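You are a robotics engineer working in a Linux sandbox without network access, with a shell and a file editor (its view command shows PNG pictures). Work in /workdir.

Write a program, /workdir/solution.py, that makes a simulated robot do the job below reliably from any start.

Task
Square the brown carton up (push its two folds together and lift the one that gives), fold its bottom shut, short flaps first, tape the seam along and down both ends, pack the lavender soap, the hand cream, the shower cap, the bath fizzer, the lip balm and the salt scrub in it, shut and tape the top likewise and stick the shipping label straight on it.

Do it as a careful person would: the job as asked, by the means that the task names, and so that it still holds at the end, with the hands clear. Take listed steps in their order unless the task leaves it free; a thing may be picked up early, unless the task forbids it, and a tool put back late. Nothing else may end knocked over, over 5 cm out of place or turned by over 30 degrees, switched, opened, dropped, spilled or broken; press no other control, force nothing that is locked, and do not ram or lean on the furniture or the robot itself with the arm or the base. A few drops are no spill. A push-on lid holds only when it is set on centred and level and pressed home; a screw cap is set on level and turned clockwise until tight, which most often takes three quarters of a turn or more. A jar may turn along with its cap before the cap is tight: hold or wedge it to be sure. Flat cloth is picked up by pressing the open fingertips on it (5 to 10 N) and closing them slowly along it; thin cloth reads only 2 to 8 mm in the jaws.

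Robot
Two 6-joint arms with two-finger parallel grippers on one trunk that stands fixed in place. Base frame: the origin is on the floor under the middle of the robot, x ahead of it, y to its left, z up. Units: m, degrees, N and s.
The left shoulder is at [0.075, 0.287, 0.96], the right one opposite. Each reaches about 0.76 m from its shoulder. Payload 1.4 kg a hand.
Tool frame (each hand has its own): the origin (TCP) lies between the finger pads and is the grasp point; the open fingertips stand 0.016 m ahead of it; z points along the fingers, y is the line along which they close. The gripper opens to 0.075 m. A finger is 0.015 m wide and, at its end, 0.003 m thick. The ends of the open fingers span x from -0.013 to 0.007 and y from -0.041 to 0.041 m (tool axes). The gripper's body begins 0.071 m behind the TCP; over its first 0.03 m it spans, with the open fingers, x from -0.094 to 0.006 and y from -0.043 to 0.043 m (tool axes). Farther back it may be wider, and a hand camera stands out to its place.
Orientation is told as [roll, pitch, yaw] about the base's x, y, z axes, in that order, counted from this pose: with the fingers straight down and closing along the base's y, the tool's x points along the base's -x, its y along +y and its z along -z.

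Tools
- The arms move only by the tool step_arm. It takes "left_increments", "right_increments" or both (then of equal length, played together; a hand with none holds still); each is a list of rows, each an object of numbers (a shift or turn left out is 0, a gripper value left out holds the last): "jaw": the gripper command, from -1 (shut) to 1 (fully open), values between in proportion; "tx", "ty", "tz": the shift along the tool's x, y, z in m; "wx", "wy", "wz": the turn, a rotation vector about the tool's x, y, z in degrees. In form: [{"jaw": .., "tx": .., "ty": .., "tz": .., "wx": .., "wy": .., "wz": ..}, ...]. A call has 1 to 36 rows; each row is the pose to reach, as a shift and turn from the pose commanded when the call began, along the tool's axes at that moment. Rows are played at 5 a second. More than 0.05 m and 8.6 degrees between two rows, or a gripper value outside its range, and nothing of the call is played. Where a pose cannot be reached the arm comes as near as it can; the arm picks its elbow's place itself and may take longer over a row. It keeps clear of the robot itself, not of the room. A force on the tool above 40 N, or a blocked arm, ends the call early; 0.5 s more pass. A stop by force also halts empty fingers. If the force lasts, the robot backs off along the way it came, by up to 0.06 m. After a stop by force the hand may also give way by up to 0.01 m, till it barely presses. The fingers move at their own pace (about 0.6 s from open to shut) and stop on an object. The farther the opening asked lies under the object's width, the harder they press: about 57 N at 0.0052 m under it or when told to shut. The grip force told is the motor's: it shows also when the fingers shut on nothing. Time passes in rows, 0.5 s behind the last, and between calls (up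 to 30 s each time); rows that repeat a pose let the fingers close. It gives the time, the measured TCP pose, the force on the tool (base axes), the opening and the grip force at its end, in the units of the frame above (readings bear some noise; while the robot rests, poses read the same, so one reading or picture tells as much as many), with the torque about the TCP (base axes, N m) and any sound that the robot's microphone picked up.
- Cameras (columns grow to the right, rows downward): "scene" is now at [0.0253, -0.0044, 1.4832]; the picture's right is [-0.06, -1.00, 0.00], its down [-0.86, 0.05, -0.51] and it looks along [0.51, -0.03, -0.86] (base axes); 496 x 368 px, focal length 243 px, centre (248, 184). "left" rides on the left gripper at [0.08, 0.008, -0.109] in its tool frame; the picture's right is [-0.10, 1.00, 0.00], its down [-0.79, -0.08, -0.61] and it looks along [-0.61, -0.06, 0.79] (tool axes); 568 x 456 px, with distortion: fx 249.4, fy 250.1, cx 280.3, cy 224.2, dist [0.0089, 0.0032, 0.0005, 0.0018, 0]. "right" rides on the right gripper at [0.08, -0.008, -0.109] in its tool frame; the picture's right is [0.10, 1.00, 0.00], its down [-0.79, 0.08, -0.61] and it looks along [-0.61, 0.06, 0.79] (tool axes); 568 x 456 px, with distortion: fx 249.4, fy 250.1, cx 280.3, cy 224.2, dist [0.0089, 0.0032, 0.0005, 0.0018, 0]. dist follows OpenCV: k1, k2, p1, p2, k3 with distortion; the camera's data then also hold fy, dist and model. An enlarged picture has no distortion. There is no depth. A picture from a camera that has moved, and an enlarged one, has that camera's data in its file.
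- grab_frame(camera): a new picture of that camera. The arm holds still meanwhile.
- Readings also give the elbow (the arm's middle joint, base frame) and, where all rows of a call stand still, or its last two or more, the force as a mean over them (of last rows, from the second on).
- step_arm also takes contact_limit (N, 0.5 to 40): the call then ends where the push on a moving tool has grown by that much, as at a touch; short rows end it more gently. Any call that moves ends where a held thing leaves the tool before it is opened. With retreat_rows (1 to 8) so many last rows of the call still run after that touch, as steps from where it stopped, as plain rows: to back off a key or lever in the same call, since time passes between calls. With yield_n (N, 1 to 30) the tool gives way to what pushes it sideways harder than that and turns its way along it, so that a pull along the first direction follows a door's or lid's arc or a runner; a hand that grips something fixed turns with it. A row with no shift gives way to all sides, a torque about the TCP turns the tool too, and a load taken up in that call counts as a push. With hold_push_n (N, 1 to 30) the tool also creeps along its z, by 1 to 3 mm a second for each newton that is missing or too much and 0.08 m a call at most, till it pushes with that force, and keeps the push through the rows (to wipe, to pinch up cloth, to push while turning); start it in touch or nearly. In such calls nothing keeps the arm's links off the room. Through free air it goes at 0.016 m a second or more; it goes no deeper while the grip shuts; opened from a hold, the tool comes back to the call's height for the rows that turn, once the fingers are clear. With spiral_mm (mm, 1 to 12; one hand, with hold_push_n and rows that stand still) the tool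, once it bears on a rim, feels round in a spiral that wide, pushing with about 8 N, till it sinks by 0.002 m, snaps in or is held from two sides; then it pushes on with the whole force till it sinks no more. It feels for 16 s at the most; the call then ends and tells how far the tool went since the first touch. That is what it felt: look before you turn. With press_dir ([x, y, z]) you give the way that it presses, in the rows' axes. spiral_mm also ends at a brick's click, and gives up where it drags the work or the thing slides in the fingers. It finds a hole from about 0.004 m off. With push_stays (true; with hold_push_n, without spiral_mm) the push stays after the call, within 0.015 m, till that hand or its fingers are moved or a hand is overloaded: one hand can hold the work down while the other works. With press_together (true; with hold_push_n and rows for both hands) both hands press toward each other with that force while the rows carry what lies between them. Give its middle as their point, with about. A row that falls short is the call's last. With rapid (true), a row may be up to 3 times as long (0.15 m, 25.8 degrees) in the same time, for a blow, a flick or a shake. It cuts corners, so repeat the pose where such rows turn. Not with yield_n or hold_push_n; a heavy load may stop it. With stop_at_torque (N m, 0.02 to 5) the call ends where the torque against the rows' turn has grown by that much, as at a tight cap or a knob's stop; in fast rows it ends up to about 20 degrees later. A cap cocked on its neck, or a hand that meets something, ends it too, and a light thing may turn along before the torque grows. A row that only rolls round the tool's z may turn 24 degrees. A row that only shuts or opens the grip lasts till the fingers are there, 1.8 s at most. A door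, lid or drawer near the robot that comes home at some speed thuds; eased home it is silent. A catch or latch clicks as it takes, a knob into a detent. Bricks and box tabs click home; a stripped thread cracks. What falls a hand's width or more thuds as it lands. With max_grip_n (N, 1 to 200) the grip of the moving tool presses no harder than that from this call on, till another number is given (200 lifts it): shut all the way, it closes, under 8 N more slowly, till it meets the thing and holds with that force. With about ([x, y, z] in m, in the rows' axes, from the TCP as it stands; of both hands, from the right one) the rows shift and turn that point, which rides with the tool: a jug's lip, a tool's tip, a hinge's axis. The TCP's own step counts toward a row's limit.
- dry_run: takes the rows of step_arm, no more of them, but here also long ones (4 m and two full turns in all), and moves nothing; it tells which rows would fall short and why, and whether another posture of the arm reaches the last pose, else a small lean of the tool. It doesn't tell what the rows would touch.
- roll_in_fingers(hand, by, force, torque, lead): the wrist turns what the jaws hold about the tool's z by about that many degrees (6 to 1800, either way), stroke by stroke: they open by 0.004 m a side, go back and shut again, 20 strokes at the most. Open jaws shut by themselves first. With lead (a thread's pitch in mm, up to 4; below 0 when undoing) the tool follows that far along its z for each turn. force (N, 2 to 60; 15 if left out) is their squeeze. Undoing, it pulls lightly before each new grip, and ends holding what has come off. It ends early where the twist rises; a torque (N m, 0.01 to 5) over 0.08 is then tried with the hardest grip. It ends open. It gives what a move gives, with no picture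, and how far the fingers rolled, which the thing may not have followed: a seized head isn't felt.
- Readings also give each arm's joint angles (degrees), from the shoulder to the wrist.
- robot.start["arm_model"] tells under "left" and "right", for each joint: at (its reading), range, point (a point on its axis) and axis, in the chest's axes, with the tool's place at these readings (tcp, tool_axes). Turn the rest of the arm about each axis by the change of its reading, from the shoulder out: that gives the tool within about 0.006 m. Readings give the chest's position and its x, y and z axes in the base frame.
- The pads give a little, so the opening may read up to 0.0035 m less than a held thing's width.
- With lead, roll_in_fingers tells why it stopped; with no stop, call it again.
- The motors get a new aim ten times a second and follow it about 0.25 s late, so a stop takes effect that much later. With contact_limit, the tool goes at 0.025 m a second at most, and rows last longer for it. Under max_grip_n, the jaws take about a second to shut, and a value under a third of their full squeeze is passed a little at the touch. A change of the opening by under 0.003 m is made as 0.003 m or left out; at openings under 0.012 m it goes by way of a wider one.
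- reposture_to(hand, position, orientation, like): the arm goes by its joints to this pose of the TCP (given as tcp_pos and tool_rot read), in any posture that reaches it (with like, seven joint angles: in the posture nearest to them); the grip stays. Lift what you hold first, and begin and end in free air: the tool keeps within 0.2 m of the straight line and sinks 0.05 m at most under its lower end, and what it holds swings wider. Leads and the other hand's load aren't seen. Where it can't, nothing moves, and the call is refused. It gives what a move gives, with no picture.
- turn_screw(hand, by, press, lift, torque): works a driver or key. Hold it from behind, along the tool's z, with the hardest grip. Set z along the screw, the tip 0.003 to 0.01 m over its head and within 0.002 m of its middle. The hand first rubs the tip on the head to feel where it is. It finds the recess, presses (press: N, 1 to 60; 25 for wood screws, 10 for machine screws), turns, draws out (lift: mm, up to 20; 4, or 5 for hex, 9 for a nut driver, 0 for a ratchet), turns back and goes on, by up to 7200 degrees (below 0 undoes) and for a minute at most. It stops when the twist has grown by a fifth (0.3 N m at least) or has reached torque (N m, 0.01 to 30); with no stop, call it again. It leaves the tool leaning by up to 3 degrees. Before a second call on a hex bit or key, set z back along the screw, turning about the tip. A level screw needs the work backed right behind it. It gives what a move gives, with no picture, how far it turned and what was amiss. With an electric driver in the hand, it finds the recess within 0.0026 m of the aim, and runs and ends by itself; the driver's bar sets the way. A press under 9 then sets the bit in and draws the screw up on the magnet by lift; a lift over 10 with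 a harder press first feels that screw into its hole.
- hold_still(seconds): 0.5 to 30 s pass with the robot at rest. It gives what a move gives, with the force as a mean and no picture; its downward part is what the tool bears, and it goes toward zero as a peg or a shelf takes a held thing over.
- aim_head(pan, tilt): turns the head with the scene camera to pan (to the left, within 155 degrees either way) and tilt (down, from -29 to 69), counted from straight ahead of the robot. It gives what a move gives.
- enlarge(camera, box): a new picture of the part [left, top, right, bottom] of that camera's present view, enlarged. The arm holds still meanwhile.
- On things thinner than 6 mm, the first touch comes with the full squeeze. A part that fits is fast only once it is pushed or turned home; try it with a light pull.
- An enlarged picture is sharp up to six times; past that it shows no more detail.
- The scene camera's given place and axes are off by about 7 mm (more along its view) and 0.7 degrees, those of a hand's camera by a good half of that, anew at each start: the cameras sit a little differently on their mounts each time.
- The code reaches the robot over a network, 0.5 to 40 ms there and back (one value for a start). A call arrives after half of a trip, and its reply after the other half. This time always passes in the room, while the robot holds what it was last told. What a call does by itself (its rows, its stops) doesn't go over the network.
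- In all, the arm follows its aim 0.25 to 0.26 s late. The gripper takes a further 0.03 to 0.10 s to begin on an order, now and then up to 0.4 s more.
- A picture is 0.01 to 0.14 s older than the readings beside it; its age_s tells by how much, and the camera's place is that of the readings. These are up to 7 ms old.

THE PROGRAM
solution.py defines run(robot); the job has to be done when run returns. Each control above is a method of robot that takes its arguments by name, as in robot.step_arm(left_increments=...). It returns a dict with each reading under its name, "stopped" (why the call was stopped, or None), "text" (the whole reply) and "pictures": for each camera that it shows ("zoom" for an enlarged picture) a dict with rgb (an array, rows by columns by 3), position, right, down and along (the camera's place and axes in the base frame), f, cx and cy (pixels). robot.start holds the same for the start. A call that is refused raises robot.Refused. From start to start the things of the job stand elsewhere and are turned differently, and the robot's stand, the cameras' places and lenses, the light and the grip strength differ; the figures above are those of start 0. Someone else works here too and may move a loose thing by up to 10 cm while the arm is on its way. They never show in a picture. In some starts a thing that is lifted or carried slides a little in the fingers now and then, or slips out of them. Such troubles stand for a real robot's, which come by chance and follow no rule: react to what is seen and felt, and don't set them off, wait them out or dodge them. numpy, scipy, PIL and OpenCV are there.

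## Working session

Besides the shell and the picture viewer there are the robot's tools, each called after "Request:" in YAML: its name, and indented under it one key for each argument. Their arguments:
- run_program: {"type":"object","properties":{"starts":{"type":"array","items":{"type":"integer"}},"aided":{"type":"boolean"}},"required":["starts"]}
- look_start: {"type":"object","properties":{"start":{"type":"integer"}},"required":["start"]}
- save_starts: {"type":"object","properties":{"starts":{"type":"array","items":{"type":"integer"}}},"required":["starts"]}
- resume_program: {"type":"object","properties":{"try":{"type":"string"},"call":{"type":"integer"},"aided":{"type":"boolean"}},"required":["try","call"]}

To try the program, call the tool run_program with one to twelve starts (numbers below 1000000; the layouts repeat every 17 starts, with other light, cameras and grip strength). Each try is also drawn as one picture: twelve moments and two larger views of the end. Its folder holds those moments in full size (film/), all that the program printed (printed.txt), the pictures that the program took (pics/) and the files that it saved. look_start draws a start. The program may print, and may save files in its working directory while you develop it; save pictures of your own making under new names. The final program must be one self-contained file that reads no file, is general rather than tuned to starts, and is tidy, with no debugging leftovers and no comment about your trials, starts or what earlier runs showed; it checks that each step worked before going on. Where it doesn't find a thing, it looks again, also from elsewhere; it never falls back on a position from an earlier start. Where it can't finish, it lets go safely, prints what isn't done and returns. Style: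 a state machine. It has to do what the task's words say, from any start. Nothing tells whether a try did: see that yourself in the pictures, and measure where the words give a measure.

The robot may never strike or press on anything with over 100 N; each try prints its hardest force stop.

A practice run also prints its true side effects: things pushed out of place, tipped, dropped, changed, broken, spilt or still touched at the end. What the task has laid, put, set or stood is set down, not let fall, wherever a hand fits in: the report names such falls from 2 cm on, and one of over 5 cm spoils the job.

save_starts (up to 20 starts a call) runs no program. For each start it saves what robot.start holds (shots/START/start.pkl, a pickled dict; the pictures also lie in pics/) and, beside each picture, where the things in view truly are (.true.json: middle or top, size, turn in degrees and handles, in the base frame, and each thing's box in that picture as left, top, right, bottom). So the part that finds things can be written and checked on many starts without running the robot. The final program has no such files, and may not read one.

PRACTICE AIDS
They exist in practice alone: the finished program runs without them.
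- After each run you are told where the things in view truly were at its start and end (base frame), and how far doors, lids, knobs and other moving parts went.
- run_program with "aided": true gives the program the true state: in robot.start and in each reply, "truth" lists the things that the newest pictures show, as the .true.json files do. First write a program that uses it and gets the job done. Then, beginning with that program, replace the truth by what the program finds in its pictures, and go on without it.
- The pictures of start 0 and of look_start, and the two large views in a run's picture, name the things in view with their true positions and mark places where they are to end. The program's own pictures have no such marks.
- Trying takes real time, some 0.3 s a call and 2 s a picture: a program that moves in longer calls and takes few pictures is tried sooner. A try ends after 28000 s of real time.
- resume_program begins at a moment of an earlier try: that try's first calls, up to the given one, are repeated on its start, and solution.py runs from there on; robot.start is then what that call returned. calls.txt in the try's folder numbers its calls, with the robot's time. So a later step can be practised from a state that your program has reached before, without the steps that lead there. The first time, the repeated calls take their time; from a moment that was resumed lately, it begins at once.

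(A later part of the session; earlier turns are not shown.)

```bash
cd /workdir/src; cat e_eyes.py e_fit.py e_shapes.py
```

```text
# ------------------------------------------------------------------- sight

class View:
    """A picture freed of distortion, the camera's pose, and the balls that stand for the arms in it."""

    def __init__(self, picture, T, arms):
        self.T, self.eye, self.arms = T, T[:3, 3], arms
        self.f, self.c = V(picture['f'], picture.get('fy', picture['f'])), V(picture['cx'], picture['cy']) - 0.5
        self.rgb, self.nearest = np.ascontiguousarray(picture['rgb'], np.uint8), None
        if 'dist' in picture:
            K = np.array([[self.f[0], 0, self.c[0]], [0, self.f[1], self.c[1]], [0, 0, 1]])
            maps = cv2.initUndistortRectifyMap(K, V(*picture['dist']), None, K, self.rgb.shape[1::-1], cv2.CV_32FC1)
            self.rgb = cv2.remap(self.rgb, *maps, cv2.INTER_CUBIC, borderMode=cv2.BORDER_REPLICATE)

    def pixel(self, P):
        d = (P - self.eye) @ self.T[:3, :3]
        return d[..., :2] / np.maximum(d[..., 2:], 0.01) * self.f + self.c

    def ray(self, uv):
        return np.c_[(uv - self.c) / self.f, np.ones(len(uv))] @ self.T[:3, :3].T

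    def shows(self, P, margin=0.007):
        """Which points lie in the picture and not behind an arm."""
        (O, r), d, uv = self.arms, P - self.eye, self.pixel(P)
        far, apart = np.linalg.norm(d, axis=1, keepdims=True), np.linalg.norm(O - self.eye, axis=1)
        t = d / far @ (O - self.eye).T
        behind = (apart ** 2 - t * t < (r + margin) ** 2) & (t > 0) & (t < far + r) & (apart > r + 0.03)
        return ~behind.any(1) & np.all((uv > 3) & (uv < V(*self.rgb.shape[1::-1]) - 4), 1)

    def edges(self):
        """For twelve directions, at twice the picture's size: the distance to the nearest edge that runs so, in eighths of a pixel."""
        if self.nearest is None:
            fine = cv2.resize(np.log(self.rgb.astype(np.float32) + 25), None, fx=2, fy=2, interpolation=cv2.INTER_CUBIC)
            fine = cv2.GaussianBlur(fine, (0, 0), 1.5)
            dx, dy = (cv2.Sobel(fine, -1, *d) / 4 for d in ((1, 0), (0, 1)))
            a, b = (cv2.GaussianBlur(m.mean(2), (0, 0), 1) for m in (dx * dx - dy * dy, 2 * dx * dy))
            steep, across = np.hypot(a, b) ** 0.5, np.arctan2(b, a) / 2
            least = max(0.011, 2.2 * np.median(steep))
            edge = cv2.Canny(*((steep * f(across) * 2e4).astype(np.int16) for f in (np.cos, np.sin)), least * 2e4, least * 3.5e4, L2gradient=True) > 0
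            maps = [cv2.distanceTransform(1 - (edge & (np.abs(wrap(np.degrees(across) + 90 - 15 * k, 180)) < 16)).astype(np.uint8), cv2.DIST_L2, 5) for k in range(12)]
            self.nearest = np.minimum(np.array(maps) * 4, 255).astype(np.uint8)
        return self.nearest

    def match(self, P, along, blur):
        """How well points on edges that run along given directions agree with the picture; blur is in metres."""
        nearest, uv = self.edges(), self.pixel(P)
        d = self.pixel(P + 0.002 * along) - uv
        k = np.rint(np.arctan2(d[..., 1], d[..., 0]) * 12 / np.pi).astype(int)
        u, v = (np.clip((uv[..., i] * 2 + 1).astype(int), 0, nearest.shape[2 - i] - 1) for i in (0, 1))
        width = max(1.2, blur * self.f[0] / np.linalg.norm(P.reshape(-1, 3)[::17].mean(0) - self.eye))
        bell = np.exp(-0.5 * (np.arange(256) / 8 / min(width, 14)) ** 2)
        return bell[nearest[k % 12, v, u]] - 0.4 * bell[nearest[(k + 6) % 12, v, u]]

    def features(self):
        keys, signs = cv2.SIFT_create(1500, contrastThreshold=0.02).detectAndCompute(cv2.cvtColor(self.rgb, cv2.COLOR_RGB2GRAY), None)
        uv = np.array([k.pt for k in keys]) - 0.25
        ok = self.shows(self.eye + 3 * self.ray(uv), 0.012)
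        return (uv[ok] - self.c) / self.f, np.sqrt(signs[ok] / signs[ok].sum(1, keepdims=True))


def given_pose(picture):
    R = np.column_stack([picture['right'], picture['down'], picture['along']])
    return pose(picture['position'], Rotation.from_matrix(R).as_matrix())


def nudge(v):
    return pose(v[:3], Rotation.from_rotvec(v[3:]).as_matrix())


def differ(A, B):
    """Shifts and turns from the poses B to the poses A."""
    return np.c_[A[:, :3, 3] - B[:, :3, 3], rotvec(A[:, :3, :3] @ B[:, :3, :3].transpose(0, 2, 1))].ravel()


def find_tracks(found, P, slack):
    """Spots that show in three pictures or more: for each sighting its picture, its spot and its direction.

    The camera poses P may be off by the slack (radians)."""
    rays = [np.c_[xy, np.ones(len(xy))] @ T[:3, :3].T for (xy, _), T in zip(found, P)]
    rays = [(u / np.linalg.norm(u, axis=1, keepdims=True)).astype(np.float32) for u in rays]
    first, pairs = np.cumsum([0] + [len(u) for u in rays]), []
    for i, j in zip(*np.triu_indices(len(P), 1)):
        base = (P[j, :3, 3] - P[i, :3, 3]).astype(np.float32)
        if base.any():
            across = np.cross(base, rays[i])
            off = np.abs(across / np.linalg.norm(across, axis=1, keepdims=True) @ rays[j].T)
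            possible = (off < slack) & (rays[j] @ base < (rays[i] @ base)[:, None] + slack * np.linalg.norm(base))
        else:
            possible = rays[i] @ rays[j].T > np.cos(0.004)
        alike = found[i][1] @ found[j][1].T * possible
        a, b = np.arange(len(alike)), alike.argmax(1)
        best, mutual = alike[a, b], alike.argmax(0)[b] == a
        alike[a, b] = 0
        ok = np.flatnonzero(mutual & (1 - best < 0.55 * (1 - np.maximum(alike.max(1), 0.84))))
        if slack > 0.05:
            agree = cv2.findEssentialMat(found[i][0][ok], found[j][0][b[ok]], np.eye(3), cv2.RANSAC, 0.99, 0.004, 300)[1] if len(ok) >= 12 else None
            ok = ok[agree[:, 0] > 0] if agree is not None and agree.sum() >= 12 else ok[:0]
        if len(ok) >= 4:
            pairs.append(np.c_[first[i] + ok, first[j] + b[ok]])
    if len(pairs) < len(P):
        raise Trouble('the pictures have too little in common')
    pairs = np.concatenate(pairs)
    spot = connected_components(sparse.coo_matrix((np.ones(len(pairs)), pairs.T), (first[-1],) * 2), directed=False)[1]
    picture = np.repeat(np.arange(len(P)), np.diff(first))
    count, distinct = np.bincount(spot), np.bincount(np.unique(np.c_[spot, picture], axis=0)[:, 0])
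    ok = ((count >= 3) & (count <= distinct * 1.2))[spot]
    return picture[ok], np.unique(spot[ok], return_inverse=True)[1], np.concatenate([xy for xy, _ in found])[ok]


def triangulate(P, spot, xy):
    ray = np.einsum('nij,nj->ni', P[:, :3, :3], np.c_[xy, np.ones(len(xy))])
    ray /= np.linalg.norm(ray, axis=1, keepdims=True)
    across = 1.0001 * np.eye(3) - ray[:, :, None] * ray[:, None]
    A, b = np.zeros((spot.max() + 1, 3, 3)), np.zeros((spot.max() + 1, 3, 1))
    np.add.at(A, spot, across)
    np.add.at(b, spot, across @ P[:, :3, 3:] + 1e-4 * ray[..., None])
    return np.linalg.solve(A, b)[..., 0]


def adjust(model, x, spread, tolerances, camera, spot, xy):
    """Bundle adjustment: the errors x, of the given spread, for which the camera poses model(x) explain the sightings."""
    P, play = model(x), V(*[0.0008] * 3, *[0.0025] * 3)
    J = np.array([differ(model(x + 1e-4 * e), P) / 1e-4 for e in np.eye(len(x))]).T

    def spread_out(D, index):
        return sparse.bsr_matrix((D, index, np.arange(len(D) + 1))).tocsr()

    for k, tolerance in enumerate(tolerances):
        if k in (0, 3, 6, 9):
            points = triangulate(P[camera], spot, xy)
        R, d = P[camera, :3, :3], points[spot] - P[camera, :3, 3]
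        q = np.einsum('nji,nj->ni', R, d)
        depth = np.maximum(q[:, 2:], 0.03)
        miss = np.linalg.norm(q[:, :2] / depth - xy, axis=1) * 250
        w = 400 / tolerance * (q[:, 2] > 0.03) / np.hypot(1, miss / tolerance)
        D = np.concatenate([np.tile(np.eye(2), (len(q), 1, 1)), -(q[:, :2] / depth)[..., None]], 2) * (w / depth[:, 0])[:, None, None]
        D, r = D @ R.transpose(0, 2, 1), ((q[:, :2] / depth - xy) * w[:, None]).ravel()
        A, B = spread_out(np.concatenate([-D, np.cross(D, d[:, None])], 2), camera), spread_out(D, spot)
        A.resize(len(r), 6 * len(P))
        H = np.eye(3) * (30 / (np.linalg.norm(points - V(0.4, 0, 0.9), axis=1) + 0.3) ** 2)[:, None, None]
        np.add.at(H, spot, D.transpose(0, 2, 1) @ D)
        loose = differ(P, model(x)).reshape(-1, 6)
        tie = np.diag((play ** -2 / (1 + ((loose / play) ** 2).sum(1, keepdims=True) / 25)).ravel())
        H, W, e = spread_out(np.linalg.inv(H), np.arange(len(H))), A.T @ B, tie @ loose.ravel()
        normal = np.block([[(A.T @ A - W @ H @ W.T).toarray() + tie, -tie @ J], [-J.T @ tie, J.T @ tie @ J + np.diag(spread ** -2)]])
        step = -np.linalg.solve(normal, np.r_[A.T @ r - W @ (H @ (B.T @ r)) + e, x / spread ** 2 - J.T @ e])
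        moves, x = step[:-len(x)], x + step[-len(x):]
        points -= (H @ (B.T @ r + W.T @ moves)).reshape(-1, 3)
        P = np.array([pose(T[:3, 3] + v[:3], nudge(v)[:3, :3] @ T[:3, :3]) for T, v in zip(P, moves.reshape(-1, 6))])
    log('   adjust', len(xy), 'median', np.median(miss).round(2), np.bincount(camera[miss < 1]), 'rest', (differ(P, model(x)).reshape(-1, 6).std(0) * 1000).round(1), mm(np.abs(loose[:, 3:]).max(1)))  # dev
    if np.mean(miss < 1) < 0.5:
        raise Trouble('the pictures do not agree with one another')
    return x


# Postures, far apart, from which a hand's camera sees the table, and the order in which each arm takes them.
TOUR = V((50, -4, 80, 74, 117, 102), (28, 46, 53, 64, 99, 102), (24, -7, 165, -48, 94, 96), (53, -35, 111, 41, 132, -48),
         (10, 7, 155, -52, 82, -89), (-52, 15, 82, 41, 27, -86), (-8, 20, 94, 69, 30, -70), (54, 40, 79, 59, 160, -97),
         (44, 8, 61, 73, 76, 19), (-8, 3, 143, 12, 22, 97), (-91, -1, 128, 76, 22, 89), (-44, 15, 133, 71, 26, 21))
ORDER = {'left': range(12), 'right': (9, 11, 10, 1, 2, 0, 8, 5, 4, 3, 7, 6)}
ON_TABLE = [block(pose(), (0.1, -1, 0.6), (1.2, 1, 0.83)), block(pose(), (0.64, -1, 0.6), (1.2, 1, 1.05))]


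class Eyes:
    """The three cameras. The head keeps still, so that what is found out about its pose stays true."""

    def __init__(self, g):
        self.g, self.mount = g, {}
        g.call('aim_head', pan=0, tilt=55)
        picture = g.call('grab_frame', camera='scene')['pictures']['scene']
        self.whole = View(picture, given_pose(picture), self.arms())

    def arms(self):
        return tuple(np.concatenate(parts) for parts in zip(*map(self.g.body, HANDS)))

    def head(self, point, radius):
        """An enlarged picture of what lies within the radius of a point."""
        whole, size = self.whole, V(*self.whole.rgb.shape[1::-1])
        half = size / 2 * np.clip(2 * radius * whole.f[0] / ((point - whole.eye) @ whole.T[:3, 2]) / size[1], 0.2, 1)
        middle = np.clip(whole.pixel(point), half, size - half)
        picture = self.g.call('enlarge', camera='scene', box=[int(v) for v in (*(middle - half), *(middle + half))])['pictures']['zoom']
        return View(picture, whole.T, self.arms())

    def hand(self, h):
        picture = self.g.call('grab_frame', camera=h)['pictures'][h]
        mount = self.mount.setdefault(h, inv(self.g.read(h)) @ given_pose(picture))
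        return View(picture, self.g.tcp(h) @ mount, self.arms())

    def calibrate(self):
        """Finds how far the joints' readings and the cameras' given poses are off, from pictures of the room."""
        g, shots = self.g, []
        for h in HANDS:
            g.travel(h, PARK[h], ON_TABLE)
        views = [self.head(V(0.5, 0, TABLE), 1)] + [self.head(V(x, y, TABLE), 0.24) for x, y in ((0.42, 0.4), (0.45, -0.3), (0.72, 0))]
        for k in range(len(TOUR)):
            g.swing({h: [ik(h, g.aim[h])[0], TOUR[ORDER[h][k]]] for h in HANDS}, rest=1)
            views += [self.hand(h) for h in HANDS]
            shots += [(h, g.joints(h)) for h in HANDS]
        g.swing({h: [ik(h, g.aim[h])[0], ik(h, PARK[h])[0]] for h in HANDS})
        pickle.dump(([v.__dict__ for v in views], shots, self.mount), open('cal.pkl', 'wb'))  # dev
        self.solve(views, shots)

    def solve(self, views, shots):
        def parts(x):
            errors = dict(zip(HANDS, x[6:].reshape(2, 2, 6)))
            return self.whole.T @ nudge(x[:6]), {h: np.degrees(e[0]) for h, e in errors.items()}, {h: self.mount[h] @ nudge(e[1]) for h, e in errors.items()}

        def model(x):
            head, zero, mount = parts(x)
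            return np.array([head] + [fk(h, q + zero[h]) @ mount[h] for h, q in shots])

        found, x = [view.features() for view in views], np.zeros(30)
        camera = np.maximum(np.arange(len(views)) - (len(views) - len(shots) - 1), 0)
        arm = [0.02, 0.01, 0.01, 0.04, 0.04, 0.06] + [0.005] * 3 + [0.008] * 3
        for slack, tolerances in ((0.2, np.geomspace(20, 1, 12)), (0.016, np.geomspace(2, 0.6, 12))):
            picture, spot, xy = find_tracks(found, model(x)[camera], slack)
            x = adjust(model, x, V(*[0.012] * 3, *[0.015] * 3, *arm, *arm), tolerances, camera[picture], spot, xy)
        self.whole.T, zero, self.mount = parts(x)
        self.whole.eye = self.whole.T[:3, 3]
        log('   calib head', mm(x[:3]), np.degrees(x[3:6]).round(2), *[f'{h} {zero[h].round(2)} {mm(x[12 + 12 * k:15 + 12 * k])}' for k, h in enumerate(HANDS)])  # dev
        for h in HANDS:
            self.g.zero[h] = self.g.zero[h] + zero[h]
        self.g.relax(*HANDS)


class Solid:
    """A box or an upright cylinder between two corners: points on its edges, the edges' directions, and its faces."""

    def __init__(self, lo, hi, round=False, step=0.009, frame=np.eye(4)):
        middle, half = (V(*lo) + V(*hi)) / 2, (V(*hi) - V(*lo)) / 2
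        if round:
            a = np.linspace(0, 360, int(6.3 * half[0] / step) + 6, endpoint=False)
            out = np.c_[cos(a), sin(a), 0 * a]
            P, D = np.r_[out + Z, out - Z], np.tile(np.cross(Z, out), (2, 1))
            N = np.r_[out, [Z, -Z]]
        else:
            counts = np.rint(2 * half / step).astype(int)
            rows = [(np.roll([(2 * i + 1) / n - 1, a, b], k), np.eye(3)[k]) for k, n in enumerate(counts) for i in range(n) for a in (-1, 1) for b in (-1, 1)]
            (P, D), N = np.array(rows).transpose(1, 0, 2), np.r_[np.eye(3), -np.eye(3)]
        self.points, self.along, self.normals = at(frame, middle + P * half), D @ frame[:3, :3].T, N @ frame[:3, :3].T
        self.offsets = self.normals @ at(frame, middle) + np.linalg.norm(N * half, axis=1) - 0.0006

    def hides(self, eye, P):
        """Which points lie in or behind it."""
        gap_to_face, rate = self.offsets - self.normals @ eye, (P - eye) @ self.normals.T + 1e-12
        enter = np.where(rate < 0, gap_to_face / rate, 0).max(1)
        return enter < np.minimum(np.where(rate > 0, gap_to_face / rate, 1).min(1), 1)


class Shape:
    """A thing made of solids. frames(x) places them for rows x of its measures, which begin with x, y and heading."""

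    def __init__(self, solids, frames=None, z=TABLE):
        self.solids = solids
        self.frames = frames or (lambda x: np.repeat(flat(*x.T[:3], z)[:, None], len(solids), 1))
        self.count = sum(len(s.points) for s in solids)

    def points(self, x, keep):
        parts = np.split(keep, np.cumsum([len(s.points) for s in self.solids])[:-1])
        frames = self.frames(x).transpose(1, 0, 3, 2)
        return (np.concatenate([s.points[k] @ F[:, :3, :3] + F[:, 3:, :3] for s, k, F in zip(self.solids, parts, frames)], 1),
                np.concatenate([s.along[k] @ F[:, :3, :3] for s, k, F in zip(self.solids, parts, frames)], 1))

    def hides(self, x, eye, P):
        return np.any([s.hides(at(inv(F), eye), at(inv(F), P)) for s, F in zip(self.solids, self.frames(x[None])[0])], 0)

    def visible(self, view, x, others=()):
        P = self.points(x[None], np.ones(self.count, bool))[0][0]
        keep = ~np.any([shape.hides(y, view.eye, P) for shape, y in [(self, x), *others]], 0)
        keep[keep] = view.shows(P[keep])
        return keep

    def scores(self, views, rows, x, blur, others=(), most=400):
        """For rows of measures near x: the sum of the agreement of the points that show; and how many these are."""
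        total, count = np.zeros(len(rows)), 0
        for view in views:
            keep = self.visible(view, x, others)
            shown = keep.sum()
            if shown:
                keep[np.random.default_rng(0).permutation(np.flatnonzero(keep))[most:]] = False
                total += shown * np.concatenate([view.match(*self.points(rows[k:k + 500], keep), blur).mean(1) for k in range(0, len(rows), 500)])
            count += shown
        return total, count

    def rate(self, views, x, others=()):
        """How much speaks for the measures x, their mean agreement with the pictures, and the number of points that show."""
        total, count = self.scores(views, x[None], x, 0.0012, others, self.count)
        return total[0] - 0.15 * count, total[0] / max(count, 1), count

    def refine(self, views, x, spread, others=(), blur=0.006):
        """Draws measures round x again and again, each time closer about the best ones."""
        rng, centre, width = np.random.default_rng(0), x, spread
        for blur in np.geomspace(blur, 0.001, 9):
            rows = x + width * rng.normal(size=(60 + 25 * np.count_nonzero(spread), len(x)))
            total, count = self.scores(views, rows, x, blur, others, 300)
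            total -= 0.15 * (((rows - centre) / (spread + 1e-9)) ** 2).sum(1)
            best = rows[np.argsort(-total)[:len(rows) // 12]]
            x, width = best.mean(0), 0.7 * best.std(0) + 0.35 * width
        return x

    def search(self, views, x, reach, spread, others=(), size=0.15, tries=4):
        """The best fit within the reach (x, y, heading) of x; size is about the thing's radius."""
        step = 0.012 * min(1, size / 0.07) * V(1, 1, 60 / size)
        grid = np.stack(np.meshgrid(*[np.arange(-int(r / s), int(r / s) + 1) * s for r, s in zip(reach, step)]), -1).reshape(-1, 3)
        rows = x + np.pad(grid, ((0, 0), (0, len(x) - 3)))
        total, found = self.scores(views, rows, x, step[0] / 2, others, 200)[0], []
        for _ in range(tries):
            best = rows[total.argmax()]
            total[np.all(np.abs(rows - best)[:, :3] < 1.6 * step, 1)] = -np.inf
            found.append(self.refine(views, best, np.r_[0.6 * step * (V(*reach) > 0), spread[3:]], others, step[0] / 2))
        return max(found, key=lambda y: self.rate(views, y, others)[0])


LYING, STANDING, SIDEWAYS, UPRIGHT = range(4)


def carton_frames(way, x):
    """Frames of the walls and flaps. The measures: x, y, heading, the angle between the walls, the four flaps at the upper
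    (or near) end, and the four at the other. A lying carton's frame is in the middle of its lowest wall."""
    angle, zero = x[:, 3], np.zeros(len(x))
    side = HALF[1] * cos(angle), HALF[1] * sin(angle)
    if way == LYING:
        B = flat(zero, -side[0], 0, CARD + side[1]) @ pose(R=np.column_stack([Y, -Z, -X]))
    else:
        B = {STANDING: pose(Z * (WALL / 2 + FLAP)), SIDEWAYS: pose(Z * (HALF[0] + CARD), spin(1, 90)), UPRIGHT: pose(Z * (RIM - WALL / 2))}[way]
    walls = [flat(HALF[0], 0, angle - 90, 0), flat(*side, 90, 0), flat(-HALF[0], 0, angle + 90, 0), flat(-side[0], -side[1], 270, 0)]
    walls = (flat(*x.T[:3]) @ B)[:, None] @ np.stack(walls, 1)
    hinges = np.tile(np.eye(4), (len(x), 8, 1, 1))
    hinges[:, :, :3, :3] = np.repeat([np.eye(3), spin(0, 180)], 4, 0) @ spin(1, -x[:, 4:])
    hinges[:, :, 0, 3], hinges[:, :, 2, 3] = CARD / 2, np.outer([1, -1], [SHORT_WALL / 2, WALL / 2] * 2).ravel()
    return np.concatenate([walls, np.tile(walls, (1, 2, 1, 1)) @ hinges], 1)


SHORT_WALL = 0.094
PANELS = [Solid((0, -w, -h / 2), (CARD, w, h / 2), step=0.011) for w, h in [(HALF[1], SHORT_WALL), (HALF[0], WALL)] * 2]
PANELS += [Solid((-CARD / 2, -w, 0), (CARD / 2, w, FLAP), step=0.011) for w in [HALF[1] - 0.004, HALF[0] - 0.0005] * 4]
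CARTON = {way: Shape(PANELS, lambda x, way=way: carton_frames(way, x)) for way in range(4)}
GUN = Shape([Solid((-0.158, 0.005, -0.022), (-0.052, 0.111, 0.024), True, 0.006), Solid((-0.143, 0.02, 0), (-0.067, 0.096, 0.026), True, 0.006),
             Solid((-0.29, 0.026, -0.016), (-0.16, 0.046, 0.016), step=0.005), Solid((-0.012, -0.012, -0.025), (0.012, 0.012, 0.025), True, 0.006)], z=TABLE + 0.029)
FEEDER = Shape([Solid((-0.033, -0.06, 0), (0.085, 0.06, 0.075)), Solid((-0.057, -0.038, 0.0735), (0.057, 0.038, 0.0755), step=0.006)])
TRAY = Shape([Solid((-0.11, -0.135, 0), (0.11, 0.135, 0.011))])
LEAFLET = Shape([Solid((-0.001, -0.17, -0.135), (0.001, 0.17, 0.135), frame=pose(Z * 0.133, spin(1, 15)))])
```

```bash
cd /workdir/src; cat f_flaps.py g_tape.py h_flip.py i_pack.py j_label.py; cat ../dev/tools.py
```

```text
def crease_short(g, h, S, rim, which, other, skew):
    """A hand's fingertips bend a short flap well past square, so that it stays more than half shut.

    They start apart, which turns a skewed end wall square before the flap's corners can catch on the long flaps."""
    steps = (-22 - skew, -12, -3, 5, 13, 22, 32, 45, 60, 75, 90, 105, 119, 131)
    frames = [flap_frame(S, rim, which, a) for a in steps]
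    points = [at(F, [0.005, np.interp(a, [60, 100], [-0.036, 0]), 0.054]) for a, F in zip(steps, frames)]

    def angles(a):
        return (a, 0, other, 0) if which == FAR else (other, 0, a, 0)

    def off_face(k, R):
        y = R[:, :, 1] @ frames[max(k, 2)][:3, :3]
        return (steps[k] < 50) * ((y[:, 0] / 0.2) ** 2 + (np.maximum(np.abs(y[:, 2]) - 0.35, 0) / 0.1) ** 2)

    scenes = [carton_blocks(S, rim, angles(max(a, -10) + (20 if a < 50 else 5))) for a in steps]
    path = trace(h, points, scenes, [g.body(OTHER[h])], width=0.03, cost_of=off_face)
    for k in range(8):
        y, n = path[k][:3, 1], frames[max(k, 2)][:3, 0]
        path[k] = about(path[k], points[k], np.cross(n, y), np.degrees(np.arcsin(y @ n)))
    check(h, path[:8], width=0.04, other=g.body(OTHER[h]))  # dev
    g.travel(h, path[0], carton_blocks(S, rim, angles(0), solid=True), width=0.04)
    for a, b in ((1, 3), (3, 5), (5, 8), (8, 11), (11, 14)):
        if a == 8:
            g.grip(h, 0)
        g.follow({h: path[a:b]}, hold=[OTHER[h]])
        g.show(steps[b - 1], F=S); g.snap(at(S, Z * rim))  # dev
    g.relax(h)
    g.relax(OTHER[h])
    g.move({h: [shifted(T, points[-1] * (1, 1, 0) - p * (1, 1, 0)) for T, p in zip(path[11:5:-1], points[11:5:-1])]}, v=0.1)


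def bar(S, rim, up=0.0, lean=8, y=0.022):
    """The left tool with the slanting edge of its shut fingers lying along the seam."""
    R = S[:3, :3] @ spin(0, -lean) @ axes([cos(50), 0, -sin(50)], x=Z)
    return tip(at(S, [0.058, y, rim + up]), R)


def release(g, h):
    """Lets go of a pinched flap and draws the fingers off it."""
    g.relax(h)
    g.grip(h, 0.035)
    T = g.aim[h]
    ends = [shifted(about(T, tip_of(T), T[:3, 1], deg), Z * 0.04) for deg in range(-30, 31, 5)]
    best = choose(h, [[blend(T, E, 0.5), E] for E in ends], [[]], 0.035, g.body(OTHER[h]), np.abs(np.linspace(-0.3, 0.3, 13)))
    g.move({h: ends[best]}, v=0.08)


NOTCH = V(-0.03, 0, -0.016)   # on the slanting edge of the shut fingers
SWING = {8: 18, 16: 18, 24: 15, 33: 11, 42: 8, 52: 6, 64: 5, 75: 5, 86: 5}   # a long flap's angles, and the force at each


def edge_path(S, rim, which, x, start, azimuth, lean):
    """Tool poses that come down on a long flap's edge with the fingers' slanting edge and swing it shut."""
    R, path = spin(2, azimuth) @ spin(0, lean) @ axes([-cos(48), 0, -sin(48)], x=Z), []
    for a in (start, *SWING):
        edge = at(flap_frame(S, rim, which, a), [CARD / 2, x if which == RIGHT else -x, FLAP + 0.001])
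        path.append(pose(edge, flap_frame(S, rim, which, max(-10, a - 80))[:3, :3] @ R) @ pose(-NOTCH))
    return [shifted(path[0], 0.035 * Z), shifted(path[0], 0.008 * Z)] + path


def plan_edge(h, S, rim, which, start, places, other, angles):
    keys = [(x, az, lean) for x in places for az in range(-60, 61, 5) for lean in range(-30, 31, 10)]
    options = [edge_path(S, rim, which, x, start, az, lean) for x, az, lean in keys]
    cost = V(*[(az / 150) ** 2 + (lean / 80) ** 2 for _, az, lean in keys])
    return options[choose(h, [P[:9] for P in options], [carton_blocks(S, rim, angles)], other=other, cost=cost)]


def crease_long(g, h, path, midway=lambda: None):
    """Bends a long flap flat and lets it come back. The force is steep, so that the light carton neither slides nor tips."""
    g.follow({h: path[1]}, v=0.06)
    g.settle(h)
    for T, (deg, force) in zip(path[2:], [(0, 12), *SWING.items()]):
        g.push[h] = -force * Z
        g.move({h: T}, v=0.05)
        if deg == 52:
            midway()
        if deg in (24, 52, 86): g.show(deg, F=S_[0]); g.snap(tip_of(T))  # dev
    g.push[h] = np.zeros(3)
    g.move({h: path[-2:5:-1] + [shifted(path[6], Z * up) for up in (0.01, 0.04)]}, v=0.06)


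def face_arc(S, rim, which, x, start, reach=0.054):
    """The way of a fingertip that presses a creased long flap flat."""
    along = x if which == RIGHT else -x
    return np.array([at(flap_frame(S, rim, which, a), [0.006, along, reach]) for a in np.linspace(start - 16, 90, 7)])


def shut_long(g, S, rim, start, keep_clear):
    """Presses both long flaps flat and leaves the right hand on them, with a finger on each."""
    turns = [S[:3, :3] @ spin(2, across) @ spin(1, lean) @ DOWN for across in range(30, 56, 5) for lean in range(-50, -19, 5)]
    options, arc = [], face_arc(S, rim, RIGHT, 0.055, start) + 0.004 * Z
    for R in turns:
        y = R[:, 1] * np.sign(R[:, 1] @ S[:3, 1])
        width = min(0.075, 0.042 / (y @ S[:3, 1]))
        options.append([tip(p + y * (width + 0.003) / 2, R) for p in arc])
    best = choose('right', options, [[block(S, (-0.115, -0.08, 0), (0.115, 0.08, rim))]], 0.06, keep_clear)
    right, width = options[best], min(0.075, 0.042 / abs(turns[best][:, 1] @ S[:3, 1]))
    log(S[:3, :3].T @ turns[best], width)  # dev
    scenes = [carton_blocks(S, rim, (None, a + 8, None, start)) for a in np.linspace(start, 90, 7)]
    left = trace('left', face_arc(S, rim, LEFT, -0.05, start), scenes, [arm_at('right', right[-1], width)])
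    blocks = carton_blocks(S, rim, (None, start, None, start), True)
    g.travel('left', left[0], blocks, width=0)
    g.settle('left')
    g.move({'left': left[1:]}, v=0.05)
    g.push['left'] = -9 * Z
    g.follow({'left': [left[-1]] * 2})
    g.show('L2', F=S); g.snap(at(S, Z * rim))  # dev
    g.travel('right', right[0], carton_blocks(S, rim, (None, 90, None, start), True), width=width)
    g.settle('right')
    g.move({'right': right[1:]}, v=0.05)
    g.push['right'] = -15 * Z
    g.follow({'right': [right[-1]] * 2})
    g.show('both', F=S); g.snap(at(S, Z * rim))  # dev
    g.relax('left')
    g.move({'left': shifted(g.aim['left'], 0.05 * Z)}, v=0.06)
    g.follow({'right': [right[-1]] * 2})


def pinch(g, h, S, rim, which, places, blocks):
    """Takes hold of a standing long flap, to keep the carton in place."""
    F = flap_frame(S, rim, which, 0)
    spots = [at(F, [CARD / 2, x if which == RIGHT else -x, FLAP - 0.025]) for x in places]
    turns = [F[:3, :3] @ spin(0, slope) @ spin(2, flip) @ DOWN for slope in range(-50, 51, 10) for flip in (90, -90)]
    options = [[tip(spot + Z * up, R) for up in (0.04, 0)] for R in turns for spot in spots]
    above, hold = options[choose(h, options, [blocks], 0.04, g.body(OTHER[h]))]
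    g.travel(h, above, blocks, width=0.04)
    g.follow({h: [above, hold]}, v=0.05)
    g.grip(h, 0)
    if not 0.0015 < g.width(h) < 0.007:
        raise Trouble('the flap is not between the fingers')
    g.relax(h)
    g.push[h] = -3 * Z




def drag_standing(g, S, goal):
    """The right hand, which holds a long flap, slides the carton along the table."""
    held = inv(S) @ g.aim['right']
    g.push['right'] = np.zeros(3)
    g.follow({'right': [blend(S, goal, s) @ held for s in (0.25, 0.5, 0.75, 1, 1)]}, v=0.05, w=20, most=5)
    g.relax('right')
    g.push['right'] = -3 * Z


def crease_longs(g, S, rim, look, blocks):
    """The left fingers hold both short flaps down till the right long flap is over them; then the left one is bent, too."""
    carton = blocks + carton_blocks(S, rim, (65, 0, 65, -10), True)
    path = plan_edge('right', S, rim, RIGHT, -10, (0.05, 0.065, 0.08), arm_at('left', bar(S, rim)), [None] * 4)
    g.travel('right', path[0], carton, width=0)
    g.travel('left', bar(S, rim, 0.05, 10, 0.015), carton, width=0)
    g.follow({'left': [bar(S, rim, 0.03, 8, 0.018), bar(S, rim, 0.01), bar(S, rim, -0.008)]}, v=0.05)
    g.show('bar', F=S); g.snap(at(S, Z * rim))  # dev
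    out = [bar(S, rim, 0.01, 10), bar(S, rim, 0.04, 15, 0.025), bar(S, rim, 0.08, 25, 0.04), bar(S, rim, 0.12, 35, 0.06)]
    crease_long(g, 'right', path, lambda: g.move({'left': out}, v=0.08))
    g.travel('right', ASIDE['right'], blocks + carton_blocks(S, rim, (90, 0, 90, 30), True))
    S = look()
    path = plan_edge('left', S, rim, LEFT, 0, (-0.04, 0, 0.04), g.body('right'), [None, None, None, 30])
    g.travel('left', path[0], blocks + carton_blocks(S, rim, (90, 0, 90, 30), True), width=0)
    crease_long(g, 'left', path)
ROLLER = 0.012             # radius; the gun's frame lies in its middle, x from the handle to the nose, y toward the roll
ROLL = V(-0.105, 0.058, 0)
GUN_HALF, GUN_MASS = 0.029, 0.42


def gun_blocks(G):
    return [block(G, (-0.29, 0.025, -0.018), (-0.15, 0.047, 0.018)), block(G, (-0.16, 0.003, -GUN_HALF), (-0.05, 0.113, GUN_HALF)),
            block(G, (-0.06, -0.013, -GUN_HALF), (0.013, 0.04, GUN_HALF))]


GUN_BALLS = np.array([(0, 0, z, 0.016) for z in (-0.015, 0.015)] + [(-0.04, 0.025, 0, 0.03), (*ROLL, 0.06)] + [(x, 0.036, 0, 0.02) for x in (-0.21, -0.245, -0.275)])


def gun_grasp(roll=180, pitch=0):
    """The left tool on the gun's handle, in the gun's frame; for taping its camera is toward the nose."""
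    return pose([-0.18 if roll else -0.235, 0.036, -0.005], spin(1, -pitch) @ spin(2, roll) @ DOWN)


def gun_load(grasp):
    T = inv(grasp)
    return Load(np.c_[at(T, GUN_BALLS[:, :3]), GUN_BALLS[:, 3]], GUN_MASS, at(T, [-0.11, 0.045, 0]), T[:3, 3])


def take_gun(g, G, grasp, blocks):
    T = G @ grasp
    g.travel('left', shifted(T, 0.07 * Z), blocks + gun_blocks(G), width=0.05)
    g.follow({'left': [shifted(T, 0.035 * Z), T]}, v=0.06)
    g.settle('left')
    g.grip('left', 0, rows=5)
    g.show('gun', ['left'])  # dev
    g.load['left'] = gun_load(grasp)
    g.move({'left': shifted(T, 0.04 * Z)}, v=0.06)


def lay_gun(g, G, grasp):
    T = G @ grasp
    g.follow({'left': [shifted(T, 0.02 * Z), shifted(T, 0.008 * Z)]}, v=0.05)
    g.load['left'], g.bias['left'] = EMPTY, np.zeros(6)
    g.move({'left': T}, v=0.03, rest=1)
    g.grip('left', 0.05)
    g.move({'left': shifted(T, 0.07 * Z)}, v=0.08)


def gun_pose(S, x, z, tilt):
    """The gun over the seam with its roller at x, z; with no tilt it points straight down."""
    return S @ pose([x, 0, z], spin(1, tilt) @ np.column_stack([-Z, -X, Y]))


class Roller:
    """Leads the gun's roller over the faces of the carton S; places are (x, z, tilt) in the carton's frame."""

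    def __init__(self, g, S, grasp):
        self.g, self.S, self.grasp, self.free = g, S, grasp, np.zeros(6)

    def pose(self, x, z, tilt):
        return gun_pose(self.S, x, z, tilt) @ self.grasp

    def hover(self, *places):
        self.g.forget('left')
        self.g.bias['left'] = self.free
        self.g.move({'left': [self.pose(*p) for p in places]}, v=0.05, w=25)
        self.g.settle('left', near=0.003)
        self.free = self.g.bias['left']
        self.g.show(('hover', places[-1]), F=S_[0])  # dev

    def roll(self, places, normal, force, pull=1.0):
        g, R = self.g, self.S[:3, :3]
        g.push['left'], g.drag['left'] = -force * R @ V(normal[0], 0, normal[1]), pull * R @ V(normal[1], 0, -normal[0])
        for p in places:
            g.follow({'left': self.pose(*p)}, v=0.08, w=25, most=5)
            g.show(np.round(p, 3), F=S_[0])  # dev
            if abs(R @ V(normal[1], 0, -normal[0]) @ g.error('left')) > 0.018:
                raise Trouble('the roller is caught')

    def land(self, place, normal, force):
        """Presses on a face and takes the place where it is felt for the true one."""
        self.roll([place] * 2, normal, force, 0)
        n = self.S[:3, :3] @ V(normal[0], 0, normal[1])
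        off = n @ self.g.error('left')
        if abs(off) > 0.025 or -n @ self.g.force('left') < 0:
            raise Trouble('the roller does not meet the carton')
        self.S, self.g.bias['left'] = shifted(self.S, -off * n), self.free


def tape(g, S, rim, grasp, leg=0.05):
    """Lays tape up the near end, along the seam and down the far end, and cuts it."""
    end, top, low = HALF[0] + CARD + ROLLER, rim + CARD + ROLLER, rim - leg
    gun = Roller(g, S, grasp)
    gun.hover((-end - 0.018, low, 0))
    gun.land((-end, low, 0), (-1, 0), 4)
    gun.roll([(-end, z, 0) for z in ((low + rim) / 2 - 0.008, rim - 0.018)], (-1, 0), 4)
    gun.roll([(-end, rim - 0.006, 0)], (-1, 0), 2.5)
    gun.hover((-end + 0.003, top, 0), (-0.108, top + 0.002, 0))
    gun.land((-0.105, top, 0), (0, 1), 4)
    gun.roll([(x, top, 0) for x in (-0.088, -0.07)], (0, 1), 6)
    gun.roll([(-0.07, top, 0)], (0, 1), 6, 0)
    step_aside(g, S, rim)
    gun.roll([(x, top, a) for x, a in ((-0.04, 8), (-0.01, 19), (0.02, 30), (0.05, 42), (0.075, 52), (0.098, 62))], (0, 1), 6)
    gun.roll([(0.106, top, 62)], (0, 1), 2.5)
    gun.hover((end + 0.002, top - 0.003, 62), (end + 0.004, rim - 0.016, 62))
    gun.land((end, rim - 0.016, 62), (1, 0), 3)
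    low = rim - 0.052
    gun.roll([(end, z, 62) for z in (rim - 0.035, low, low)], (1, 0), 4)
    for out, tilt in ((0.002, 50), (0.005, 40), (0.008, 33)):
        gun.roll([(end + out, low, tilt)], (1, 0), 4)
        if 'snap' in g.last['text']:
            break
    gun.hover((end + 0.035, low, tilt), (end + 0.04, rim + 0.05, 35))


def step_aside(g, S, rim):
    """The right hand leaves the seam to the roller and holds the carton down beside it."""
    lane = [block(S, (-0.3, -GUN_HALF, rim + 0.02), (0.4, 0.1, 0.6)), block(S, (-0.115, -0.08, 0), (0.115, 0.08, rim))]
    now = g.aim['right'][:3, :3]
    options = [[tip(at(S, [0.01, -0.058, rim + 0.008]), R)] for R in POSTURES]
    T = options[choose('right', options, [lane], cost=(3 - (POSTURES * now).sum((1, 2))) / 2)][0]
    g.relax('right')
    g.move({'right': shifted(g.aim['right'], 0.025 * Z)}, v=0.06)
    g.move({'right': shifted(T, 0.025 * Z)}, v=0.1, width={'right': 0})
    g.follow({'right': shifted(T, 0.006 * Z)}, v=0.05)
    g.push['right'] = -15 * Z
    g.follow({'right': [T, T]}, v=0.04)


SQUEEZE = 13


def body_frame(S, pitch):
    """The middle of the walls of a carton with a shut bottom: it stands on its open flaps at pitch 0 and upright at 180."""
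    corners = np.array([[x, 0, z] for x in (-HALF[0] - CARD, HALF[0] + CARD) for z in (-WALL / 2 - FLAP, WALL / 2 + CARD)])
    return S @ pose(-Z * (corners @ spin(1, pitch).T)[:, 2].min(), spin(1, pitch))


def body_block(B):
    return block(B, (-0.114, -0.079, -0.126), (0.114, 0.079, 0.054))


def clasp(B, h, roll, lean):
    """A tool with both its open fingertips on a long wall."""
    R = spin(1, roll) @ axes(-SIDE[h] * Y, x=Z) @ spin(1, lean)
    return B @ tip(SIDE[h] * (HALF[1] + CARD) * Y - 0.01 * Z, R) @ pose(-0.007 * np.sign(lean) * X)


def carry(g, start, goal, pitch, tilt, blocks):
    """Both hands take the carton by its long walls and slide it to the goal, or tip it back by tilt and set it down there.

    Fingertips grip only where they stand nearly square on the wall. The left ones do so for tipping; the right ones are a pivot."""
    shares = np.linspace(0, 1, 10 if tilt else 4)
    way = [body_frame(blend(start, goal, s), pitch + tilt * s) for s in shares]
    if tilt:
        way, shares = [way[0], *(shifted(B, 0.012 * Z) for B in way), way[-1]], np.r_[0, shares, 1]
    grips = {}
    for h in HANDS:
        leans = (-12, 12) if tilt and h == 'left' else (-30, -22, -12, 12, 22, 35, 50)
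        keys = [(roll, a, b) for roll in range(0, 360, 10) for a in leans for b in leans if a * b > 0]
        options = np.array([[clasp(B, h, roll, a + (b - a) * s) for B, s in zip(way, shares)] for roll, a, b in keys])
        swing = np.abs(np.diff(ik(h, options)[0], axis=1)).max((1, 2))
        upright = np.abs(options[:, 0, 2, 1]) * (tilt == 0)
        grips[h] = options[choose(h, options, [blocks + [body_block(B)] for B in way], 0.05, cost=swing / 100 + upright / 2)]

    def press(k, off, force, v):
        for h in HANDS:
            g.push[h] = -SIDE[h] * force * way[k][:3, 1]
        g.move({h: shifted(grips[h][k], way[k][:3, 1] * SIDE[h] * off) for h in HANDS}, v=v, w=15)
        g.show(k, F=way[k])  # dev
        return (g.force('right') - g.force('left')) @ way[k][:3, 1] / 2

    for h in HANDS:
        g.travel(h, shifted(grips[h][0], way[0][:3, 1] * SIDE[h] * 0.03), blocks + [body_block(way[0])], width=0.05)
    g.follow({h: [shifted(grips[h][0], way[0][:3, 1] * SIDE[h] * off) for off in (0.015, 0.005)] for h in HANDS}, v=0.05)
    depth = next((d for d in (0, 0.004, 0.008, 0.012) if press(0, -d, SQUEEZE, 0.025) > 0.75 * SQUEEZE), None)
    held = depth is not None
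    for k in range(1, len(way)):
        held = held and press(k, -depth, SQUEEZE, 0.05) > 0.4 * SQUEEZE
        if k % 3 == 1: in_hand(g, way[k])  # dev
    g.relax(*HANDS)
    g.move({h: shifted(g.aim[h], way[-1][:3, 1] * SIDE[h] * 0.035) for h in HANDS}, v=0.04)
    if not held:
        raise Trouble('the carton has slipped from between the hands')



PAD = V(0, 0, 0.008)


class Good:
    """One of the things to pack. Its slot is x, y, z in the carton; it is held ahead of its middle, by a tool with a pitch."""

    def __init__(self, name, size, ways, slot, ahead, pitch):
        self.name, self.size, self.ways, self.slot, self.ahead, self.pitch = name, V(*size), ways, V(*slot), ahead, pitch
        self.corners = np.array([[x, y, z] for x in (-1, 1) for y in (-1, 1) for z in (-1, 1)]) * self.size / 2

    def block(self, G):
        return block(G, -self.size / 2, self.size / 2)


# The camera has room in the carton only while the fingers are in its far half; at the near end it stays outside, over the flap.
GOODS = [Good('lavender soap', (0.075, 0.048, 0.028), 2, (-0.004, -0.028, 0), 0.022, 10),
         Good('hand cream', (0.1, 0.032, 0.03), 2, (0.025, 0.034, 0), 0.008, 18),
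         Good('shower cap', (0.06, 0.045, 0.026), 2, (0.072, -0.028, 0), -0.012, 38),
         Good('bath fizzer', (0.042, 0.042, 0.036), 4, (-0.075, -0.03, 0), 0, -5),
         Good('lip balm', (0.04, 0.04, 0.02), 24, (0.008, -0.026, 0.028), 0, 5),
         Good('salt scrub', (0.048, 0.048, 0.036), 24, (-0.068, 0.028, 0), 0, -5)]


def way_in(S, P, good, load):
    """Tool poses from over the upright carton to a little above the pose P inside it."""
    walls = [block(S @ flat(0, 0, 90 * k, 0), (HALF[k % 2], -0.09 - 0.03 * (k % 2), 0), (HALF[k % 2] + 0.02, 0.09 + 0.03 * (k % 2), RIM + FLAP)) for k in range(4)]
    low = 0.042 - good.slot[2] / 2
    ups, shares = np.linspace(RIM + FLAP + 0.012 - good.slot[2], low + 0.012, 4), (1, 0.6, 0.2, 0)
    keys = [(more, back) for more in range(0, 41, 5) for back in (-0.02, 0, 0.02, 0.04)]
    options = [[shifted(about(P, P[:3, 3], S[:3, 1], -more * s), S[:3, :3] @ V(-back * s, -good.slot[1] / 2, up)) for up, s in zip(ups, shares)]
               for more, back in keys]
    hand = np.r_[hand_balls(good.size[1]), load.balls]
    best = choose('right', options, [walls], hand=hand, cost=V(*[more / 200 + abs(back) for more, back in keys]))
    log('   way', keys[best], ik('right', np.array(options[best] + [P]))[1].round())  # dev
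    return options[best] + [shifted(P, low * Z)]


def pack(g, good, G, S, blocks):
    """The right hand takes the good from its pose G and sets it down in the carton S."""
    wide, top = good.size[1], good.size[2] / 2
    keys = [(360 * k / good.ways, lean, good.pitch + more) for k in range(good.ways) for lean in (-16, -8, 0, 8, 16) for more in range(-16, 25, 8)]
    grasps = [pose(spin(2, way) @ V(good.ahead, 0, top - 0.01), spin(2, way) @ spin(0, lean) @ spin(1, -pitch) @ DOWN) @ pose(-PAD) for way, lean, pitch in keys]
    cost = V(*[(lean / 25) ** 2 + ((pitch - good.pitch) / 35) ** 2 for _, lean, pitch in keys])
    carton = carton_blocks(S, RIM, (0, 0, 0, 0), solid=True)
    opening = min(0.075, wide + 0.022)
    best = choose('right', [[shifted(G @ T, Z * up) for up in (0, 0.06)] for T in grasps], [blocks + carton], opening, cost=cost)
    T, held = G @ grasps[best], inv(pose([good.ahead, 0, top - 0.01], spin(1, -keys[best][2]) @ DOWN) @ pose(-PAD))
    log(good.name, keys[best])  # dev
    g.travel('right', shifted(T, 0.06 * Z), blocks + carton + [good.block(G)], width=opening)
    g.follow({'right': shifted(T, 0.028 * Z)}, v=0.08)
    g.follow({'right': T}, v=0.06)
    g.settle('right', near=0.002)
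    g.grip('right', 0, rows=7, max_grip_n=12)
    g.show('grip', ['right'], F=G)  # dev
    if abs(g.width('right') - wide) > 0.008:
        g.grip('right', opening)
        g.move({'right': shifted(T, 0.06 * Z)}, v=0.08)
        raise Trouble(f'the {good.name} is not between the fingers')
    g.load['right'] = Load(np.c_[at(held, good.corners), np.full(8, 0.005)], 0.06)
    g.move({'right': shifted(T, 0.06 * Z)}, v=0.08)
    R = spin(0, 10 * np.sign(good.slot[1])) @ spin(1, -good.pitch) @ DOWN
    spot = good.slot + Z * FLOOR - R @ held[:3, 3]
    spot[2] = good.slot[2] + FLOOR - (at(held, good.corners) @ R.T)[:, 2].min()
    P = S @ pose(spot, R)
    way = way_in(S, P, good, g.load['right'])
    g.travel('right', way[0], blocks + carton)
    g.follow({'right': way[:-1]}, v=0.1)
    g.follow({'right': way[-1]}, v=0.06)
    g.settle('right')
    g.show('over', ['right'], F=S); g.snap(at(S, Z * .1))  # dev
    g.move({'right': shifted(P, 0.002 * Z)}, v=0.025, contact_limit=4)
    g.show('down', ['right'], F=S); g.snap(at(S, Z * .1))  # dev
    g.load['right'] = EMPTY
    g.grip('right', wide + 0.007, max_grip_n=200)
    g.move({'right': [shifted(g.aim['right'], 0.025 * Z)] + way[:0:-1]}, v=0.08)
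    g.move({'right': way[0]})


LABEL = V(0.057, 0.038)    # half its length and width; its frame has x from the free end to the end on the feeder


def label_grasp(pitch, up):
    return tip([0.016 - LABEL[0], 0, -0.003], axes([cos(pitch), 0, -sin(pitch)], y=up * Z))
exec(open('/workdir/dev/base.py').read())
import glob
def load(f):
    d=json.load(open(f[:-4]+'.json'))
    d={k:(np.array(v) if isinstance(v,list) else v) for k,v in d.items()}
    d['rgb']=cv2.imread(f)[...,::-1].copy(); return d
def ortho(pic,T,xr,yr,res=0.0005,grid=0.01):
    xs=np.arange(*xr,res); ys=np.arange(yr[1],yr[0],-res)
    G=np.stack([*np.meshgrid(xs,ys),np.zeros((len(ys),len(xs)))],-1)
    uv=proj(pic,at(T,G)).astype(np.float32)-0.5
    im=cv2.remap(pic['rgb'],uv[...,0],uv[...,1],cv2.INTER_CUBIC)
    if grid:
        o=im.copy()
        for x in np.arange(np.ceil(xr[0]/grid),xr[1]/grid):
            c=int(round((x*grid-xr[0])/res)); cv2.line(o,(c,0),(c,9999),(0,0,255) if x%5 else (0,255,0),1)
            if x%5==0: cv2.putText(im,'%d'%round(x*grid*1000),(c+2,12),0,0.45,(0,0,0),2); cv2.putText(o,'%d'%round(x*grid*1000),(c+2,12),0,0.45,(0,0,0),2)
        for y in np.arange(np.ceil(yr[0]/grid),yr[1]/grid):
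            c=int(round((yr[1]-y*grid)/res)); cv2.line(o,(0,c),(9999,c),(0,0,255) if y%5 else (0,255,0),1)
            if y%5==0: cv2.putText(im,'%d'%round(y*grid*1000),(2,c-2),0,0.45,(0,0,0),2); cv2.putText(o,'%d'%round(y*grid*1000),(2,c-2),0,0.45,(0,0,0),2)
        im=cv2.addWeighted(im,0.7,o,0.3,0)
    return im
def save(f,im): cv2.imwrite(f,im[...,::-1])
def recs(run):
    out=[]
    with open(f'/workdir/runs/{run}/rec.pkl','rb') as f:
        while True:
            try: out.append(pickle.load(f))
            except EOFError: return out
def lastrun(): return sorted(os.listdir('/workdir/runs'))[-1]
def plots(grid,f='/workdir/pics/m.png',W=250,H=180):
    rows=[]
    for line in grid:
        row=[]
        for series in line:
            im=np.full((H,W,3),255,np.uint8); A=np.concatenate([np.c_[x,y] for x,y in series]); lo,hi=A.min(0),A.max(0)+1e-9
            for (x,y),c in zip(series,((0,0,255),(255,0,0),(0,150,0),(0,0,0))*3):
                for p in (np.c_[x,y]-lo)/(hi-lo): cv2.circle(im,(int(10+p[0]*(W-20)),int(H-18-p[1]*(H-36))),2,c,-1)
            cv2.putText(im,'y %.2f..%.2f'%(lo[1],hi[1]),(3,12),0,.45,(0,0,0)); cv2.putText(im,'x %.2f..%.2f'%(lo[0],hi[0]),(3,H-3),0,.45,(0,0,0)); im[0]=im[:,0]=0; row.append(im)
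        rows.append(np.hstack(row))
    save(f,np.vstack(rows))
```

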